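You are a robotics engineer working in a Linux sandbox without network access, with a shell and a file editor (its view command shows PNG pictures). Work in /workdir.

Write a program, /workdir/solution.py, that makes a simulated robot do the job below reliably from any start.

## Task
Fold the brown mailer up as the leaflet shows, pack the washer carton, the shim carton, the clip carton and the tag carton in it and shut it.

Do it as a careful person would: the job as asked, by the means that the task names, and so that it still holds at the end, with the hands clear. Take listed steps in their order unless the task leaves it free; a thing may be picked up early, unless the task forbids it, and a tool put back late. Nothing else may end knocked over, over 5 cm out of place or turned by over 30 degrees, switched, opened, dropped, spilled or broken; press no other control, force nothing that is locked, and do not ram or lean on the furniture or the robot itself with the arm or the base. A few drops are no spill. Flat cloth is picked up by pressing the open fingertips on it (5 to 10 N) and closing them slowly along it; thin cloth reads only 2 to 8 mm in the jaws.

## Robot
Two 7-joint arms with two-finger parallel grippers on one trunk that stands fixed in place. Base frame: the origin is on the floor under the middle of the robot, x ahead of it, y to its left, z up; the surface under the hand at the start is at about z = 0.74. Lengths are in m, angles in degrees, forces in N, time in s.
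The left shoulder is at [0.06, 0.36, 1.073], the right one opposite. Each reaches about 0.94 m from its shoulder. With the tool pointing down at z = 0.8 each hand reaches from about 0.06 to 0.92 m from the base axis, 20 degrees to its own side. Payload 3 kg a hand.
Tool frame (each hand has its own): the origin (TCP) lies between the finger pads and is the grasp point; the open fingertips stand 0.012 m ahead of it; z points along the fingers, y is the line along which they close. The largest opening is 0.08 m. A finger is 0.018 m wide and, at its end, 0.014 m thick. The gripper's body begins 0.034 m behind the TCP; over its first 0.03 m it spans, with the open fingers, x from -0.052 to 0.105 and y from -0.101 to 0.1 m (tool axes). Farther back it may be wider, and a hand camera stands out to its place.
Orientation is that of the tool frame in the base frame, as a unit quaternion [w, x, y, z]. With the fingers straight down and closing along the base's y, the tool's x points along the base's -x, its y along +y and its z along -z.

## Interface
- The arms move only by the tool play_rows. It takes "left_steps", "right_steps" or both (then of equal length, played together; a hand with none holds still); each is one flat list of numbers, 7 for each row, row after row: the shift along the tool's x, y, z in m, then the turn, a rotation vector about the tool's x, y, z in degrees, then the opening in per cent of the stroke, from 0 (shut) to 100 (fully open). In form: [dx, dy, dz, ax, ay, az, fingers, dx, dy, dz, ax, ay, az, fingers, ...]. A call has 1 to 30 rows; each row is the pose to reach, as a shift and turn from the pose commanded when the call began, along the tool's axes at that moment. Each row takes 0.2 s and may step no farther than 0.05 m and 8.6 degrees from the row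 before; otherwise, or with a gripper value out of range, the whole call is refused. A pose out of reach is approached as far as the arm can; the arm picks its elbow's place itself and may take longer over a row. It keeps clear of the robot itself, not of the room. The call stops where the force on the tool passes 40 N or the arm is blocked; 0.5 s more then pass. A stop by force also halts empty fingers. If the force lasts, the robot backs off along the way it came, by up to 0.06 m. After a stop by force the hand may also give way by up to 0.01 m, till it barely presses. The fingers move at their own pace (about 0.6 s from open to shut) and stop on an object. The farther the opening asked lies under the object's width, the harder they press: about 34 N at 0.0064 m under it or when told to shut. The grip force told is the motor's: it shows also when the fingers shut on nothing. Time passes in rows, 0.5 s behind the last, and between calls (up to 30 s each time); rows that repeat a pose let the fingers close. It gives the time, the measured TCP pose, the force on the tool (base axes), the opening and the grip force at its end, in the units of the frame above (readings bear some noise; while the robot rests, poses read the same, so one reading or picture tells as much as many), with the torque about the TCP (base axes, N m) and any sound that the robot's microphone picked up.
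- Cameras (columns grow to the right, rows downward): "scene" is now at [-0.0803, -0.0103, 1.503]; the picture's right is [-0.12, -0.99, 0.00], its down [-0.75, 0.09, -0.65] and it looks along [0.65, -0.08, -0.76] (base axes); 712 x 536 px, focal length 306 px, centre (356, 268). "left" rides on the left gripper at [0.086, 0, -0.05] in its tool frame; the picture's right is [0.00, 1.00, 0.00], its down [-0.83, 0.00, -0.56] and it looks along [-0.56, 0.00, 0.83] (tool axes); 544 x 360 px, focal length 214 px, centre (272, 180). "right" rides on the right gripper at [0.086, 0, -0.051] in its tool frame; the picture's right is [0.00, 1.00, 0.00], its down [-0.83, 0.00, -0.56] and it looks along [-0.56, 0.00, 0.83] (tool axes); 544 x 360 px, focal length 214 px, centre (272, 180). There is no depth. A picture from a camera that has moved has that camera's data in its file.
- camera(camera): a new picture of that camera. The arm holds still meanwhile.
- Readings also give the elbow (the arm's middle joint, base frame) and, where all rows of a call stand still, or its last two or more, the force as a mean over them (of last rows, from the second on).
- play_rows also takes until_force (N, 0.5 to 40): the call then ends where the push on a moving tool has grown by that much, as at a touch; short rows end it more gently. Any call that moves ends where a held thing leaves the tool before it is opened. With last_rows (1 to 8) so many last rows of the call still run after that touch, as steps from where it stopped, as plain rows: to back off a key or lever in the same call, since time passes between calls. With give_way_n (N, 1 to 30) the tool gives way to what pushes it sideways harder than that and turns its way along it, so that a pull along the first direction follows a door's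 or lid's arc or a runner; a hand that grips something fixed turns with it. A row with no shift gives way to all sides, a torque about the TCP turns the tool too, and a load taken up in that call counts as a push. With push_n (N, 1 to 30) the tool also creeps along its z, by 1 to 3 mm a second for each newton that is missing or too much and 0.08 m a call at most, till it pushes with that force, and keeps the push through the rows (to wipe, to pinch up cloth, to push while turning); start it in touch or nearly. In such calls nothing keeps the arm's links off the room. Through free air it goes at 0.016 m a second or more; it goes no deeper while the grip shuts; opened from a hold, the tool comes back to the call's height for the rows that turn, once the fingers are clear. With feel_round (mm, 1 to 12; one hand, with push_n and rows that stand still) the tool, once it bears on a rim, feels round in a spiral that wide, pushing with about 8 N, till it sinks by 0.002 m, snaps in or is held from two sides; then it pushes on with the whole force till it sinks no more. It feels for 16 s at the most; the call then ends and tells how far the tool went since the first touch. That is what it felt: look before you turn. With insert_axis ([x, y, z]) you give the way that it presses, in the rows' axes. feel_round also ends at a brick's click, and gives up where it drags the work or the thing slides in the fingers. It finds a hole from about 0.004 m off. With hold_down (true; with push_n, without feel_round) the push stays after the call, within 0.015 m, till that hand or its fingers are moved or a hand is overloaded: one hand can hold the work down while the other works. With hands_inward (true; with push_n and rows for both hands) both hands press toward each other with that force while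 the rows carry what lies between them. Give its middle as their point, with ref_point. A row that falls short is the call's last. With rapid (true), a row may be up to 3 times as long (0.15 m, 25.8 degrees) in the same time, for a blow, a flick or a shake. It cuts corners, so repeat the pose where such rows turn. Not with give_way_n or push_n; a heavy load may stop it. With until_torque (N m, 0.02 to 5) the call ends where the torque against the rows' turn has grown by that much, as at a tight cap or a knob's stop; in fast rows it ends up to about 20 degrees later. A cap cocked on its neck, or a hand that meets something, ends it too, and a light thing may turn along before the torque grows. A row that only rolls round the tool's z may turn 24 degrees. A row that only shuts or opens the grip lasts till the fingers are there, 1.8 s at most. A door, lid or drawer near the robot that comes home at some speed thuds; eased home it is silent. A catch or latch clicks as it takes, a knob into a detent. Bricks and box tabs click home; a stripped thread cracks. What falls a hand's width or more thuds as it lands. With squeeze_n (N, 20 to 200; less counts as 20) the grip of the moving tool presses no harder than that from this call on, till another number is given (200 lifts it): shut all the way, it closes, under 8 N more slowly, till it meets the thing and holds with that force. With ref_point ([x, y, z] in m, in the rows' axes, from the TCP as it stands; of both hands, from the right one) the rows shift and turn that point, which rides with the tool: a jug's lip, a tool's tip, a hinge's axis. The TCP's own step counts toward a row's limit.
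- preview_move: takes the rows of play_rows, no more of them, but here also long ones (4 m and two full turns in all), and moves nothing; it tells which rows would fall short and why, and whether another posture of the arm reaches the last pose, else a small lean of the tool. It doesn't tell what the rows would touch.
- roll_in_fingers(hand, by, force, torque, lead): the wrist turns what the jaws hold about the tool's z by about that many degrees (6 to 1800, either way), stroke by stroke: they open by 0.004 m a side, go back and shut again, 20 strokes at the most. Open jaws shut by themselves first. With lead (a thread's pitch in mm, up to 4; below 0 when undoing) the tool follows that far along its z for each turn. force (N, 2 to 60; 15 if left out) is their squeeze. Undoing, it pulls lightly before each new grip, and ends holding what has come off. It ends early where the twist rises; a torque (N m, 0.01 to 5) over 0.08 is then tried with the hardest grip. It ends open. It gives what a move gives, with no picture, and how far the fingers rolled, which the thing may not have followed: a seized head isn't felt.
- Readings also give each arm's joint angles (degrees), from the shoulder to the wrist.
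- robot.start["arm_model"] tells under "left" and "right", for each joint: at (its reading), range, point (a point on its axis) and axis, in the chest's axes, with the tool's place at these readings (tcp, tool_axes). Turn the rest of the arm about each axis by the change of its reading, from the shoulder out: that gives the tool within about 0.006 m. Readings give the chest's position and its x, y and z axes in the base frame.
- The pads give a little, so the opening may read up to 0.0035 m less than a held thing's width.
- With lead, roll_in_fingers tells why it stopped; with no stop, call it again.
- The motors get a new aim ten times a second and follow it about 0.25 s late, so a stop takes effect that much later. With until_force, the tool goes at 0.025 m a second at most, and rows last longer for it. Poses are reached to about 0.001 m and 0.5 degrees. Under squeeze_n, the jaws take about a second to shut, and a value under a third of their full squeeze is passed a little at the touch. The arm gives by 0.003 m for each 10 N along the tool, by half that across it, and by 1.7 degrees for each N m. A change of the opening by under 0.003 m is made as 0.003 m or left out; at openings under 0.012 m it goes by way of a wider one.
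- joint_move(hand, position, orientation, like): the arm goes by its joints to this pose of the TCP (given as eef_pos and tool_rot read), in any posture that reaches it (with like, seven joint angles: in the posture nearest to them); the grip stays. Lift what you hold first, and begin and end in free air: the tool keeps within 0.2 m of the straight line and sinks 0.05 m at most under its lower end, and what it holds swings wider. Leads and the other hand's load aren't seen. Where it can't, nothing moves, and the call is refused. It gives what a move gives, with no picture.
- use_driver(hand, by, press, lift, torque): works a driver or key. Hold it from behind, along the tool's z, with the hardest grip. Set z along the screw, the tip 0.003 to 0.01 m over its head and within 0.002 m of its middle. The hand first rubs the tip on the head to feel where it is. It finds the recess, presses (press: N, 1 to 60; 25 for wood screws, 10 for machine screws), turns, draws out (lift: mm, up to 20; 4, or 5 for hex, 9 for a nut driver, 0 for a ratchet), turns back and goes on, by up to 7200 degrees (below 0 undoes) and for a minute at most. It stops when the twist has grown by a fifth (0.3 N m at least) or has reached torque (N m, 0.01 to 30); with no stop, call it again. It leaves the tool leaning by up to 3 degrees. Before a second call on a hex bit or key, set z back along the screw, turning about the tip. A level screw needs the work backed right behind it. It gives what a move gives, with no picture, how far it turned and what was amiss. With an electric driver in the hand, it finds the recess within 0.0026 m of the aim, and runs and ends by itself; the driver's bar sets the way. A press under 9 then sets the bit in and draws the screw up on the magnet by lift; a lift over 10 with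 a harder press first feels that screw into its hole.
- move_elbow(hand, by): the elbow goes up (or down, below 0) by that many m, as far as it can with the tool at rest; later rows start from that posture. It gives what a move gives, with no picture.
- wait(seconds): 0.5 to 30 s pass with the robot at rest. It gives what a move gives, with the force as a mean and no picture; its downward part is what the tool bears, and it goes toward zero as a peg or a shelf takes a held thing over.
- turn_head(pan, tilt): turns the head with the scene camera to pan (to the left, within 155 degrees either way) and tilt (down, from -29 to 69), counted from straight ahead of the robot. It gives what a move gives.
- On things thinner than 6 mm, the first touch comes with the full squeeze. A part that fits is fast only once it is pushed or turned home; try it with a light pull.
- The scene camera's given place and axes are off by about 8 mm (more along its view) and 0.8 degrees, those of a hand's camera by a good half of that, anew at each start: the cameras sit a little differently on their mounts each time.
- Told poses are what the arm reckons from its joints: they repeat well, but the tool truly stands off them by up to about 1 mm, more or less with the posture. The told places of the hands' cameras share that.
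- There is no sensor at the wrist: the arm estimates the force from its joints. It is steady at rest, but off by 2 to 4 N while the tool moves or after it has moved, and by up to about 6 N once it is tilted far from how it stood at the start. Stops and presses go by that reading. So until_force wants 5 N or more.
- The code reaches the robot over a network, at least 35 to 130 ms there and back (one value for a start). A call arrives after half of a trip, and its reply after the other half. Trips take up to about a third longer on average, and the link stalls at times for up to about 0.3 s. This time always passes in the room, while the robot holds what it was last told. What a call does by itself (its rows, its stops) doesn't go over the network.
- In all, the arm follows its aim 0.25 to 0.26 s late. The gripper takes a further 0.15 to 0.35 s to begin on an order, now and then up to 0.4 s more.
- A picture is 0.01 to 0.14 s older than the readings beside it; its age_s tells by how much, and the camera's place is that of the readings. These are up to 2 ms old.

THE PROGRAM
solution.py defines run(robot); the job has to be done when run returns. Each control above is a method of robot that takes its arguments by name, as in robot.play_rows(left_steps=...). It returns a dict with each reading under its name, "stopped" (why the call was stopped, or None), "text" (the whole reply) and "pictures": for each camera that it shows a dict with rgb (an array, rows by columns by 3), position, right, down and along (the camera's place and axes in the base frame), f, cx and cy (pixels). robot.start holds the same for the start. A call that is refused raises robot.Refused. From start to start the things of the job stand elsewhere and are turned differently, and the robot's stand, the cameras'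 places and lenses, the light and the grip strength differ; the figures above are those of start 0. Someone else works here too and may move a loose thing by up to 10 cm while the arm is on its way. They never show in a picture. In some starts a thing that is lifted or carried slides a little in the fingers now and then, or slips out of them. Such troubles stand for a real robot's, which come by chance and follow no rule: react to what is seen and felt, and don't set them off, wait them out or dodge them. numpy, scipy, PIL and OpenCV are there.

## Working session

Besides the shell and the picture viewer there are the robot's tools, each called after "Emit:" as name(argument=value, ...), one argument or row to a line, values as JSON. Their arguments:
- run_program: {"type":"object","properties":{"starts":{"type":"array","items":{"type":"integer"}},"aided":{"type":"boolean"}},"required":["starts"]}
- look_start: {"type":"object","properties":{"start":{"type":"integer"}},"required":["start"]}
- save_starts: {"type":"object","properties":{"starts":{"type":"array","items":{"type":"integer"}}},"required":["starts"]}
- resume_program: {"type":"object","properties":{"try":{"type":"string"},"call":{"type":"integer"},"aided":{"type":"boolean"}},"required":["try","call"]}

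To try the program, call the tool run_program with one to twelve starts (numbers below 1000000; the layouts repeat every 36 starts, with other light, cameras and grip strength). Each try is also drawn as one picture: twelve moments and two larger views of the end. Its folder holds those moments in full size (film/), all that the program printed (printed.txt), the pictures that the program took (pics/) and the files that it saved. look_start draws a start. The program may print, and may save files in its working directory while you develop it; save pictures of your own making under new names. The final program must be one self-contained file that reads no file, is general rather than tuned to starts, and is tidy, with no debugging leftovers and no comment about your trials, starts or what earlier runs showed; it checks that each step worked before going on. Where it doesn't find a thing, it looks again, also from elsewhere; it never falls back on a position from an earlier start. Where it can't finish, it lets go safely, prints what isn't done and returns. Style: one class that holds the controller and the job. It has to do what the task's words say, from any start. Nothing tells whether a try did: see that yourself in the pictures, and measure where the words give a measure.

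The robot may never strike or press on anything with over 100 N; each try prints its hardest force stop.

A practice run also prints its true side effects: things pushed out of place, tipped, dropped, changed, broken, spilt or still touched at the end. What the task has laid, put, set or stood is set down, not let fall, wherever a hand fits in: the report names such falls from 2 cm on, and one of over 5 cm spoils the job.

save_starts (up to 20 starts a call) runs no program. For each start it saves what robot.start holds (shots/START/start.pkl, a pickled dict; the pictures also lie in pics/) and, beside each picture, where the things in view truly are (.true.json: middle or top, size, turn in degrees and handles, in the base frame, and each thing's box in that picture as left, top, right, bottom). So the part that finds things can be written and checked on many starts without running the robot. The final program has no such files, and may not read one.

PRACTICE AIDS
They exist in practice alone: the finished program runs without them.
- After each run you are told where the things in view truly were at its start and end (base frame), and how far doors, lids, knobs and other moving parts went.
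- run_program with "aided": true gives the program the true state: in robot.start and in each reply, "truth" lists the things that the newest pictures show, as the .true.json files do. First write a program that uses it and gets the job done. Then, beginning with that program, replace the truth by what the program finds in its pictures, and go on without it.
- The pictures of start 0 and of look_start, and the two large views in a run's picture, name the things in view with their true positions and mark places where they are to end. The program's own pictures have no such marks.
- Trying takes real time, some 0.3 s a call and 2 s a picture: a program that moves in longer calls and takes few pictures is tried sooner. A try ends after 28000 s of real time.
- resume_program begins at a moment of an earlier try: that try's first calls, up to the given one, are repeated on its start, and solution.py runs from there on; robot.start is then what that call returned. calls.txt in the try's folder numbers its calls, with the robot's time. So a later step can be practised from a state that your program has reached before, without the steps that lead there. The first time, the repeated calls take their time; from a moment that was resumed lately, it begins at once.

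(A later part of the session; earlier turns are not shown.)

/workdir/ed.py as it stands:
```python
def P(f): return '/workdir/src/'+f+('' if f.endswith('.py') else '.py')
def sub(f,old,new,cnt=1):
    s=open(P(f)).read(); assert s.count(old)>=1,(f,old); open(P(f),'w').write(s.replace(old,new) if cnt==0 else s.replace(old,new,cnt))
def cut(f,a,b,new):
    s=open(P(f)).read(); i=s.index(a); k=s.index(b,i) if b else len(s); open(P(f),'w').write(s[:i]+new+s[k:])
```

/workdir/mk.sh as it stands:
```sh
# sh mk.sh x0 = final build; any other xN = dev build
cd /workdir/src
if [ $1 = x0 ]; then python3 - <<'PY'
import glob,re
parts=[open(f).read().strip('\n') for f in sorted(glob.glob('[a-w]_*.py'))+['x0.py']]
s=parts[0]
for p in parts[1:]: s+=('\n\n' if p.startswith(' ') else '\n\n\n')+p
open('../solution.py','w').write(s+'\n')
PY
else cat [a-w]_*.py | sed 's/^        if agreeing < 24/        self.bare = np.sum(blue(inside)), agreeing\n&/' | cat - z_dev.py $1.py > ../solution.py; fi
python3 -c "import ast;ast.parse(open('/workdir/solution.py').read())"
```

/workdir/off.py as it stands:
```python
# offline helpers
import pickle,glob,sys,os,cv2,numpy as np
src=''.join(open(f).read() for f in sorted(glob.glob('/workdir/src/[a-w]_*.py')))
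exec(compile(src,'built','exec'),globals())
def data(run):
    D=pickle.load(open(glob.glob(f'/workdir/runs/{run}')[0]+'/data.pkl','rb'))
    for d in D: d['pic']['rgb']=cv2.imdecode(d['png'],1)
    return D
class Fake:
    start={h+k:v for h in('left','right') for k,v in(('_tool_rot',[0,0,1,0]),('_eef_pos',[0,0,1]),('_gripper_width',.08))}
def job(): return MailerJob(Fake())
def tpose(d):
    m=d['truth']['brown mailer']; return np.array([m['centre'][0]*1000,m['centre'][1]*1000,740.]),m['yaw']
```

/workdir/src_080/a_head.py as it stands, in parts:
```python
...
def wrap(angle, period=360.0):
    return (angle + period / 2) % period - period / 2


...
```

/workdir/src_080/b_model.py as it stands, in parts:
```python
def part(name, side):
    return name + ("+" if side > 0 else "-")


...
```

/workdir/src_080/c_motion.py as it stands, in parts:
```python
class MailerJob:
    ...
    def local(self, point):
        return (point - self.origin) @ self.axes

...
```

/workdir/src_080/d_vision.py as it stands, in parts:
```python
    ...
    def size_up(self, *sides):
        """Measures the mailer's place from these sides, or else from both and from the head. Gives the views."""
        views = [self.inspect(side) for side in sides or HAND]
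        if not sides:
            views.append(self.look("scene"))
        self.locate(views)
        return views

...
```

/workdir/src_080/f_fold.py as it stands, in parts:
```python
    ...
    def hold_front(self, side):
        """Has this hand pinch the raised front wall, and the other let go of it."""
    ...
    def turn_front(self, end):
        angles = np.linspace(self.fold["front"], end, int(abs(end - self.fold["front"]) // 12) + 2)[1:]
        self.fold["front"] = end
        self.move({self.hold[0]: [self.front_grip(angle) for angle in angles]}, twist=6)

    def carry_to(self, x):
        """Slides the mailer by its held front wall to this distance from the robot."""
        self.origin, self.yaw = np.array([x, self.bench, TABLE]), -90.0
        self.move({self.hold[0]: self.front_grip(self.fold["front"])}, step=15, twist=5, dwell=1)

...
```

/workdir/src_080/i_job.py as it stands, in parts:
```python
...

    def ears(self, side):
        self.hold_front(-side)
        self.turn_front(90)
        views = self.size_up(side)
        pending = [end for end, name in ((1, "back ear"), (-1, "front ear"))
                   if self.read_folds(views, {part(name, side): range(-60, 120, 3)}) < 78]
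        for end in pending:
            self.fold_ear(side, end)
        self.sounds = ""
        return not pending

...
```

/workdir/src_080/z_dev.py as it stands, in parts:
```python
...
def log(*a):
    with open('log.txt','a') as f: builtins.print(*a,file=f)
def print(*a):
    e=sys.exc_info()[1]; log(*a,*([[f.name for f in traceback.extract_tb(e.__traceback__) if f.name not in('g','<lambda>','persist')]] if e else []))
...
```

View /workdir/runs/081_start129/film.png

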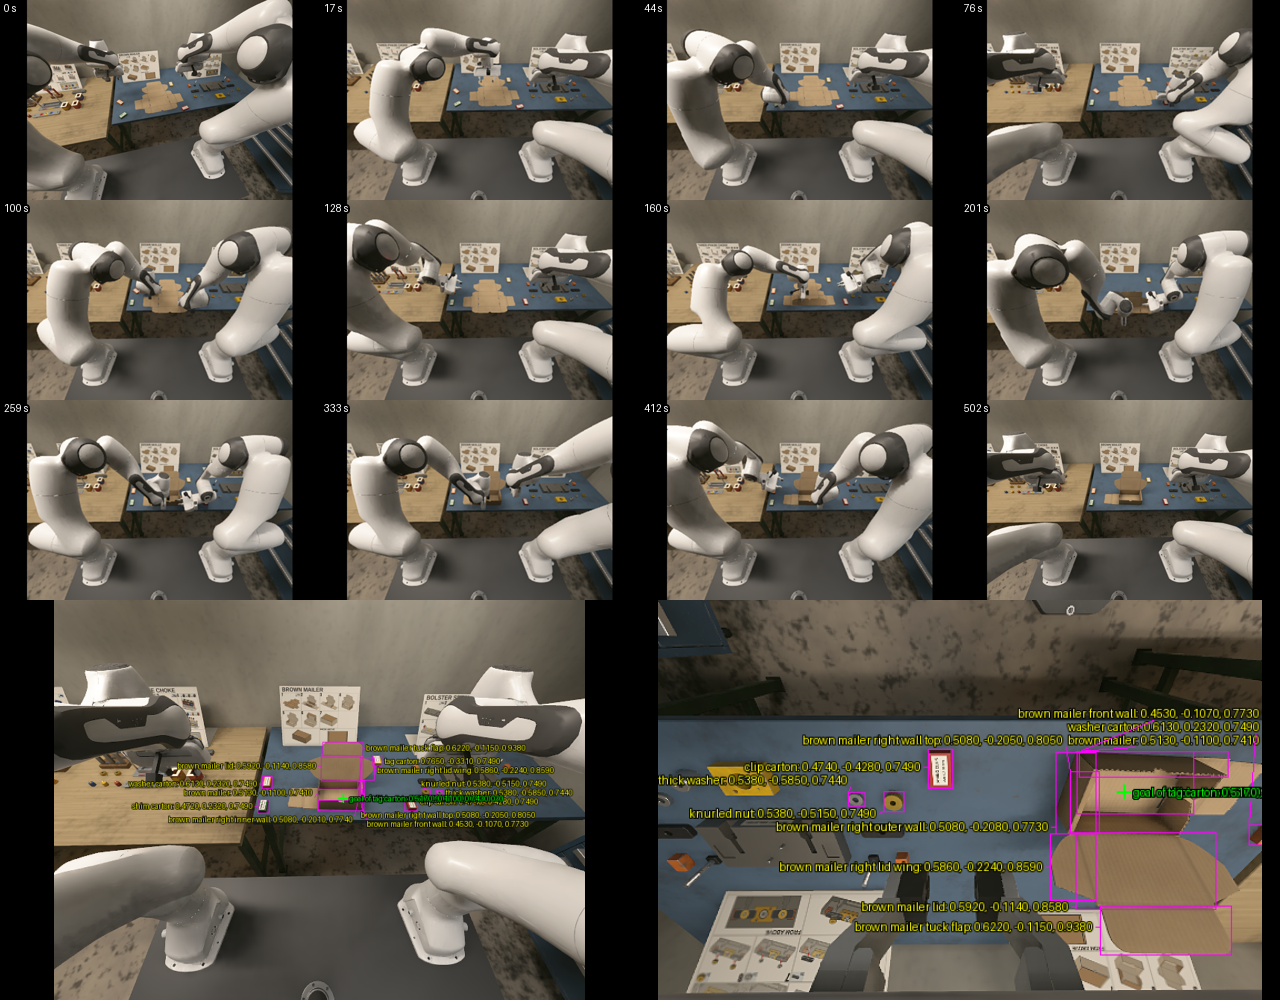

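```bash
cd /workdir && sed -n '196,212p' runs/081_start129/calls.txt; grep -n "survey\|slide_blank\|park\[" runs/081_start129/log.txt | cut -c1-200; python3 - <<'E'
from numpy import array,float32
import numpy as np
A=eval(open('runs/081_start129/states.txt').read()); k=max(k for k in A if k<=204); s=A[k]; print(k,s['edge'],s['left'],s['bench'],s['origin'],s['yaw'],s['hold'])
print({n:(t['centre'],t.get('size')) for n,t in s['T'].items() if 'wall' not in n and 'ear' not in n and t['centre'][1]>0.1})
E
```

```text
196 376.4 s play_rows
197 381.9 s wait
198 384.7 s play_rows
199 385.5 s play_rows
200 386.4 s play_rows
201 387.5 s joint_move
202 387.6 s camera
203 388.7 s play_rows
204 390.9 s play_rows
205 392.1 s play_rows
206 394.5 s play_rows
207 396.5 s play_rows
208 397.3 s play_rows
209 398.4 s play_rows
210 399.8 s joint_move
211 399.8 s camera
212 400.7 s play_rows
2:33 #21 survey[]->None | m[1, -1, 1] -0 t0 
4:53 #32 park['shim']->None c[-384, -78, 9] 89 t0 | m[1, -1, 1] -0 t0 
6:77 #45 park['clip']->None c[271, -93, 9] 89 t0 | m[1, -1, 1] -0 t0 
9:103 #61 slide_blank[]->None | m[2, -1, 2] -0 t0 
11:125 #75 park['washer']->None c[-331, 120, 9] 90 t0 | m[2, -1, 2] -0 t0 Traceback (most recent call last):
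  File "<stdin>", line 3, in <module>
  File "<string>", line 4, in <module>
NameError: name 'Carton' is not defined
```

```bash
cd /workdir && cat > t1.py <<'E'
from off import *
from numpy import array,float32
for r in sorted(glob.glob('runs/081*')+glob.glob('runs/076*')):
    A=eval(open(r+'/states.txt').read())
    L=open(r+'/log.txt').read().split('\n')
    o=[]
    for l in L:
        if l.startswith('STAGE'):
            w=l.split(); n=int(w[3][1:]); s=A[n]
            if 2<=int(w[1])<=6: o.append(f"{w[1]}:({s['origin'][0]-s['edge']-90:.0f},{s['origin'][1]-s['bench']:.0f},{wrap(s['yaw']+90):.1f})")
    print(r[5:],round(s['edge']),' '.join(o))
A=eval(open('runs/081_start129/states.txt').read()); s=A[211]; j=job(); j.origin,j.yaw=s['origin'],s['yaw']
print({n:np.round(j.local(c.p)) for n,c in s['cartons'].items()})
E
python3 t1.py
```

```text
076_start108 351 2:(3,1,0.4) 3:(11,4,1.3) 4:(11,4,1.3) 5:(17,5,1.7) 6:(17,5,1.7)
076_start109 351 2:(2,-0,0.3) 3:(5,0,0.5) 4:(5,0,0.5) 5:(12,2,0.8) 6:(12,2,0.8)
076_start112 400 2:(2,1,0.5) 3:(7,3,1.2) 4:(7,3,1.2) 5:(9,6,1.3) 6:(9,6,1.3)
076_start113 351 2:(1,1,0.3) 3:(5,-0,0.2) 4:(5,-0,0.2) 5:(12,-0,0.3) 6:(12,-0,0.3)
076_start114 401 2:(2,1,0.1) 3:(6,2,0.0) 4:(6,2,0.0) 5:(13,6,0.8) 6:(13,6,0.8)
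076_start116 401 2:(1,-0,0.0) 3:(4,-1,-0.1) 4:(4,-1,-0.1) 5:(12,2,0.1) 6:(12,2,0.1)
076_start118 451 2:(3,1,0.2) 3:(10,1,0.2) 4:(10,1,0.2) 5:(13,3,0.4) 6:(13,3,0.4)
076_start119 350 2:(1,-1,0.3) 3:(5,-1,0.4) 4:(5,-1,0.4) 5:(8,-3,0.2) 6:(8,-3,0.2)
081_start120 400 2:(4,1,0.1) 3:(13,3,-0.0) 4:(13,3,-0.0) 5:(17,5,-1.0) 6:(17,5,-1.0)
081_start121 352 2:(3,1,0.2) 3:(10,1,0.1) 4:(10,1,0.1) 5:(15,4,0.5) 6:(15,4,0.5)
081_start122 401 2:(2,-0,-0.0) 3:(8,2,0.4) 4:(8,2,0.4) 5:(9,2,0.7) 6:(9,2,0.7)
081_start123 351 2:(2,0,0.4) 3:(5,1,0.6) 4:(5,1,0.6) 5:(14,3,1.5) 6:(14,3,1.5)
081_start124 451 2:(3,-0,-0.2) 3:(12,-1,-1.1) 4:(12,-1,-1.1) 5:(17,3,-0.5) 6:(17,3,-0.5)
081_start125 400 2:(1,-1,-0.0) 3:(4,-1,-0.1) 4:(4,-1,-0.1) 5:(7,-2,0.5) 6:(7,-2,0.5)
081_start126 349 2:(-1,-1,-0.1) 3:(-3,-2,-0.5) 4:(-3,-2,-0.5) 5:(2,-5,-1.4) 6:(2,-5,-1.4)
081_start127 349 2:(2,1,0.6) 3:(7,1,0.7) 4:(7,1,0.7) 5:(4,-0,0.9) 6:(4,-0,0.9)
081_start128 400 2:(1,1,0.3) 3:(5,2,0.4) 4:(5,2,0.4) 5:(7,6,1.2) 6:(7,6,1.2)
081_start129 401 2:(4,-1,-0.1) 3:(14,-2,-0.5) 4:(14,-2,-0.5) 5:(15,-2,-1.9) 6:(24,-7,-2.0)
{'washer': array([-338.,   95.,    0.]), 'shim': array([-329.,  -44.,    0.]), 'clip': array([327., -18.,   0.]), 'tag': array([217., 266.,   0.])}
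```

```bash
cd /workdir && awk '/#318 stow/,/#380 stow/' runs/081_start120/log.txt | cut -c1-170; echo; awk '/raise_side\[1\]/,/#220 lock/' runs/081_start120/log.txt | cut -c1-125
```

```text
632 #318 stow['shim', -35, -26]->None c[-35, -24, 12] 0 t0 | m[1, -2, 1] 0 t0 bw=90 fw=90 lbe=90 lfe=90 liw=91 low=90 lwt=89 l=-19
STAGE 9 True #318
   locate 1.3 bare/agree 0/216 err[0.7, 1.9] -0.1
   spot clip 1.00 traced [ 2.2 -0.2] 0
   note #328 carry: {'stopped in row 6 (right hand)': 'the held thing left the tool'}
   locate 0.6 bare/agree 0/144 err[-0.2, 2.2] 0.1
   spot clip 0.94 [0.9 1.3] 1
671 #340 stow['clip', 35, 8]->None c[273, 285, 9] -67 t0 | m[0, -2, 1] -0 t0 lwt=89 l=-19 rwt=89
   locate 1.5 bare/agree 0/216 err[0.8, 1.9] -0.2
   spot clip 1.00 traced [2. 0.] 0
   note #349 carry: {'stopped in row 5 (right hand)': 'the held thing left the tool'}
   locate 1.2 bare/agree 0/128 err[-1.0, 2.0] -0.1
   spot clip 0.94 [2.5 0.7] 1
710 #361 stow['clip', 35, 8]->None c[272, 290, 9] -67 t0 | m[1, -2, 1] 0 t0 lwt=89 l=-19 rwt=89
   locate 2.0 bare/agree 0/216 err[0.8, 1.9] -0.2
   spot clip 1.00 traced [2.5 0.2] 1
   locate 1.2 bare/agree 0/138 err[-0.2, 2.5] 0.0
749 #380 stow['clip', 35, 8]->None c[36, 19, 12] -1 t0 | m[0, -3, 1] -0 t0 l=-19 rfe=90 riw=90 row=90 rwt=89

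293 #152 raise_side[1]->None hold[-1.0, -60.7, 54.9] | m[-1, 1, 4] 0 t2 bw=87 fw=88 lbe=-32 rfe=90
   read side+=45/84
     #160 [89.1, 98.2, 49.9] tab u57.4 w9.9 tip[82.0, 24.5] g36.7 F[-1, 2, 1] G1.0 H[1, 1, 0]
     #161 [90.3, 99.2, 59.6] tab u68.0 w3.6 tip[87.9, 25.5] g29.9 F[-4, 1, 0] G1.4 H[2, 2, 0]
     #162 [90.4, 71.1, 109.0] tab u91.5 w2.8 tip[95.1, 26.7] g10.9 F[-1, 1, 2] G42.2 H[-2, 1, -2]
     #163 [90.3, 61.2, 118.4] tab u91.4 w3.9 tip[94.2, 26.8] g8.9 F[-3, -1, 5] G41.5 H[0, 1, -2]
     #164 [89.7, 69.6, 106.4] tab u87.0 w3.3 tip[94.1, 26.9] g14.1 F[-1, 1, 0] G0.7 H[1, 1, 0]
     #165 [89.7, 69.8, 106.3] tab u87.1 w3.2 tip[93.4, 22.9] g14.1 F[-1, -2, 10] G0.8 H[2, 2, -5]
     #166 [90.0, 69.6, 110.5] tab u91.6 w3.0 tip[93.4, 22.5] g9.1 F[-1, -2, 10] G42.7 H[0, 3, -6]
     #167 [89.9, 69.7, 108.9] tab u89.9 w3.1 tip[93.5, 22.0] g13.1 F[0, -3, 15] G0.0 H[1, 4, -6]
     #168 [89.9, 69.4, 109.2] tab u89.9 w3.1 tip[94.6, 25.1] g13.1 F[-2, 2, 0] G0.2 H[0, 1, -1]
     #169 [90.3, 69.0, 109.5] tab u89.8 w3.1 tip[93.5, 21.9] g13.1 F[2, -2, 11] G0.1 H[0, 3, -5]
     #170 [90.3, 70.2, 109.9] tab u91.5 w2.9 tip[93.0, 21.9] g9.2 F[2, -1, 10] G42.0 H[0, 4, -6]
     #171 [90.0, 69.5, 109.2] tab u90.0 w3.1 tip[92.7, 21.8] g13.2 F[2, -5, 14] G0.1 H[0, 4, -4]
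     #172 [89.9, 69.4, 109.3] tab u90.0 w3.1 tip[94.6, 25.3] g13.2 F[0, 2, -2] G0.0 H[1, 3, 0]
     #173 [90.1, 69.4, 109.2] tab u89.9 w3.1 tip[93.9, 22.0] g13.2 F[2, -1, 8] G0.0 H[0, 3, -3]
     #174 [90.3, 69.6, 110.5] tab u91.5 w3.0 tip[93.4, 22.1] g9.2 F[2, 0, 6] G42.4 H[0, 2, -2]
     #175 [89.9, 69.6, 107.7] tab u88.4 w3.1 tip[93.0, 21.8] g13.3 F[1, -3, 11] G0.3 H[0, 3, -3]
     #176 [89.8, 69.6, 107.7] tab u88.4 w3.1 tip[93.9, 25.3] g13.2 F[-1, 1, -3] G0.2 H[0, 1, -1]
     #177 [89.8, 69.7, 107.6] tab u88.4 w3.1 tip[93.4, 21.7] g13.2 F[0, -3, 14] G0.0 H[0, 2, -3]
     #178 [90.3, 69.9, 110.1] tab u91.4 w3.0 tip[93.0, 22.0] g9.2 F[2, -3, 15] G42.6 H[0, 1, -4]
     #179 [89.9, 69.7, 109.1] tab u90.1 w3.1 tip[92.9, 21.9] g13.2 F[2, -1, 16] G0.0 H[-1, 2, -3]
     #180 [89.9, 69.3, 109.4] tab u90.0 w3.1 tip[94.5, 25.3] g13.2 F[-2, 1, -2] G0.1 H[0, 1, -1]
     #181 [90.0, 69.4, 109.2] tab u89.9 w3.1 tip[93.5, 21.9] g13.2 F[3, -1, 8] G0.0 H[-1, 2, -2]
     #182 [90.3, 69.4, 110.6] tab u91.4 w3.0 tip[93.0, 22.1] g9.2 F[0, -2, 8] G42.4 H[1, 2, -5]
     #183 [89.8, 69.9, 108.3] tab u89.4 w3.1 tip[93.2, 21.9] g13.2 F[2, -2, 12] G0.0 H[0, 1, -3]
     #184 [89.8, 69.5, 108.6] tab u89.3 w3.1 tip[94.3, 25.5] g13.2 F[-1, 2, -2] G0.2 H[0, 1, -1]
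     #185 [90.0, 69.7, 108.4] tab u89.3 w3.1 tip[93.3, 21.9] g13.2 F[2, -4, 16] G0.0 H[-1, 2, -4]
     #186 [90.3, 69.5, 110.6] tab u91.5 w3.0 tip[92.6, 21.9] g9.2 F[2, -2, 13] G41.9 H[-2, 1, -3]
     #187 [90.3, 69.2, 109.5] tab u90.0 w3.1 tip[92.4, 21.8] g13.2 F[1, -3, 19] G0.1 H[-2, 1, -3]
     #188 [89.9, 69.4, 109.3] tab u90.0 w3.1 tip[94.0, 25.1] g13.2 F[-1, 0, -2] G0.0 H[0, 1, 0]
     #190 [89.9, 69.4, 109.1] tab u89.8 w3.1 tip[185.3, 139.4] g25.2 F[-1, 2, -2] G0.0 H[-1, 1, 0]
367 #190 lock_side[1]->False hold[-1.0, -60.7, 54.9] | m[-2, 1, 4] 0 t1 bw=86 fw=89 lbe=-32 riw=109 row=90 rwt=69
   read side+=93/90
     #197 [87.6, 69.5, 80.8] tab u60.2 w13.0 tip[81.6, 24.2] g36.5 F[0, 1, 1] G1.1 H[-1, 1, -1]
     #198 [88.5, 72.9, 88.1] tab u70.6 w6.9 tip[87.8, 24.7] g29.8 F[-1, 0, -1] G0.2 H[-1, 0, 1]
     #199 [90.4, 65.6, 114.2] tab u91.4 w3.4 tip[95.1, 26.3] g11.2 F[-1, 1, 1] G40.6 H[-2, 1, -2]
     #200 [90.4, 60.4, 119.2] tab u91.4 w4.0 tip[93.6, 25.6] g9.0 F[-2, 2, 1] G30.9 H[1, 1, -2]
     #201 [89.7, 69.5, 106.8] tab u87.3 w3.2 tip[93.6, 24.6] g14.1 F[-1, 1, -1] G0.4 H[1, 2, -1]
     #202 [89.7, 69.6, 106.7] tab u87.3 w3.2 tip[93.4, 21.9] g14.1 F[0, -3, 10] G0.7 H[2, 2, -4]
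     #203 [90.3, 69.0, 111.0] tab u91.5 w3.1 tip[93.2, 21.9] g9.1 F[-1, -3, 9] G42.2 H[0, 0, -2]
     #204 [89.9, 69.6, 109.1] tab u90.0 w3.1 tip[93.7, 21.9] g13.1 F[2, -4, 14] G0.1 H[0, 1, -3]
     #205 [89.9, 69.4, 109.3] tab u90.0 w3.1 tip[94.2, 24.4] g13.1 F[-1, 2, -2] G0.1 H[1, 0, 0]
     #206 [89.9, 69.6, 109.0] tab u89.9 w3.1 tip[93.3, 21.8] g13.1 F[3, -1, 12] G0.1 H[0, 1, -3]
     #207 [90.3, 69.0, 111.0] tab u91.5 w3.1 tip[92.9, 22.0] g9.2 F[1, 0, 12] G42.0 H[-2, 0, 0]
     #208 [90.0, 69.9, 107.4] tab u88.4 w3.1 tip[92.1, 22.0] g13.2 F[2, -2, 15] G0.1 H[0, 2, -3]
     #209 [89.8, 69.6, 107.6] tab u88.3 w3.2 tip[93.8, 24.8] g13.3 F[-2, 1, -2] G0.3 H[0, 0, -1]
     #210 [89.8, 69.6, 107.6] tab u88.3 w3.2 tip[93.3, 22.0] g13.3 F[0, 0, 8] G0.5 H[1, 0, -3]
     #211 [90.3, 69.4, 110.6] tab u91.4 w3.0 tip[93.3, 22.0] g9.1 F[-1, 2, 7] G41.5 H[0, 0, -2]
     #212 [89.9, 69.6, 109.1] tab u90.0 w3.1 tip[93.4, 22.0] g13.1 F[0, 0, 10] G0.1 H[1, 1, -4]
     #213 [89.9, 69.4, 109.2] tab u89.9 w3.1 tip[94.2, 25.2] g13.1 F[0, 3, -1] G0.1 H[0, 0, -1]
     #214 [90.1, 69.4, 109.2] tab u89.9 w3.1 tip[93.2, 21.9] g13.1 F[1, -4, 12] G0.0 H[-1, 1, -2]
     #215 [90.3, 69.4, 110.6] tab u91.4 w3.0 tip[92.9, 21.8] g9.2 F[0, 2, 11] G42.1 H[0, 2, -4]
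   note #216 lock_side: {'heard': 'click, click'}
     #216 [90.4, 87.4, 93.0] tab u91.5 w0.9 tip[91.7, 19.9] g13.2 F[1, -1, 12] G0.1 H[0, 2, -3]
     #217 [90.4, 90.1, 90.3] tab u91.5 w0.5 tip[91.6, 19.6] g13.2 F[1, -1, 16] G0.1 H[0, 2, -3]
     #218 [89.6, 89.0, 90.3] tab u90.2 w0.8 tip[94.2, 24.6] g13.2 F[-1, 1, -1] G0.1 H[0, 1, -1]
     #220 [89.6, 89.0, 90.3] tab u90.2 w0.8 tip[184.8, 139.9] g25.2 F[0, 0, -1] G0.1 H[-1, 1, -1]
428 #220 lock_side[1]->True hold[-1.0, -60.7, 54.9] | m[-2, 1, 4] 0 t1 bw=88 fw=89 lbe=-32 riw=90 row=90 rwt=89
```

```bash
cd /workdir && python3 - <<'E'
from ed import *
sub('i_job','''    def ears(self, side):
        self.hold_front(-side)
        self.turn_front(90)
        views = self.size_up(side)
''','''    def present(self, side):
        """Has the other hand hold the box at the working place, ready for this one. Gives this one's views."""
        self.hold_front(-side)
        self.turn_front(90)
        views = self.size_up(side)
        if abs(self.origin[0] - self.edge - 90) + 5 * abs(wrap(self.yaw + 90)) < 10:
            return views
        self.carry_to(self.edge + 90)
        return self.size_up(side)

    def ears(self, side):
        views = self.present(side)
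''')
sub('i_job','''        self.hold_front(-side)
        self.turn_front(90)
        if self.fold[part("side", side)] < 30:''','''        self.present(side)
        if self.fold[part("side", side)] < 30:''')
E
sh mk.sh x2
```

```text
(no output)
```

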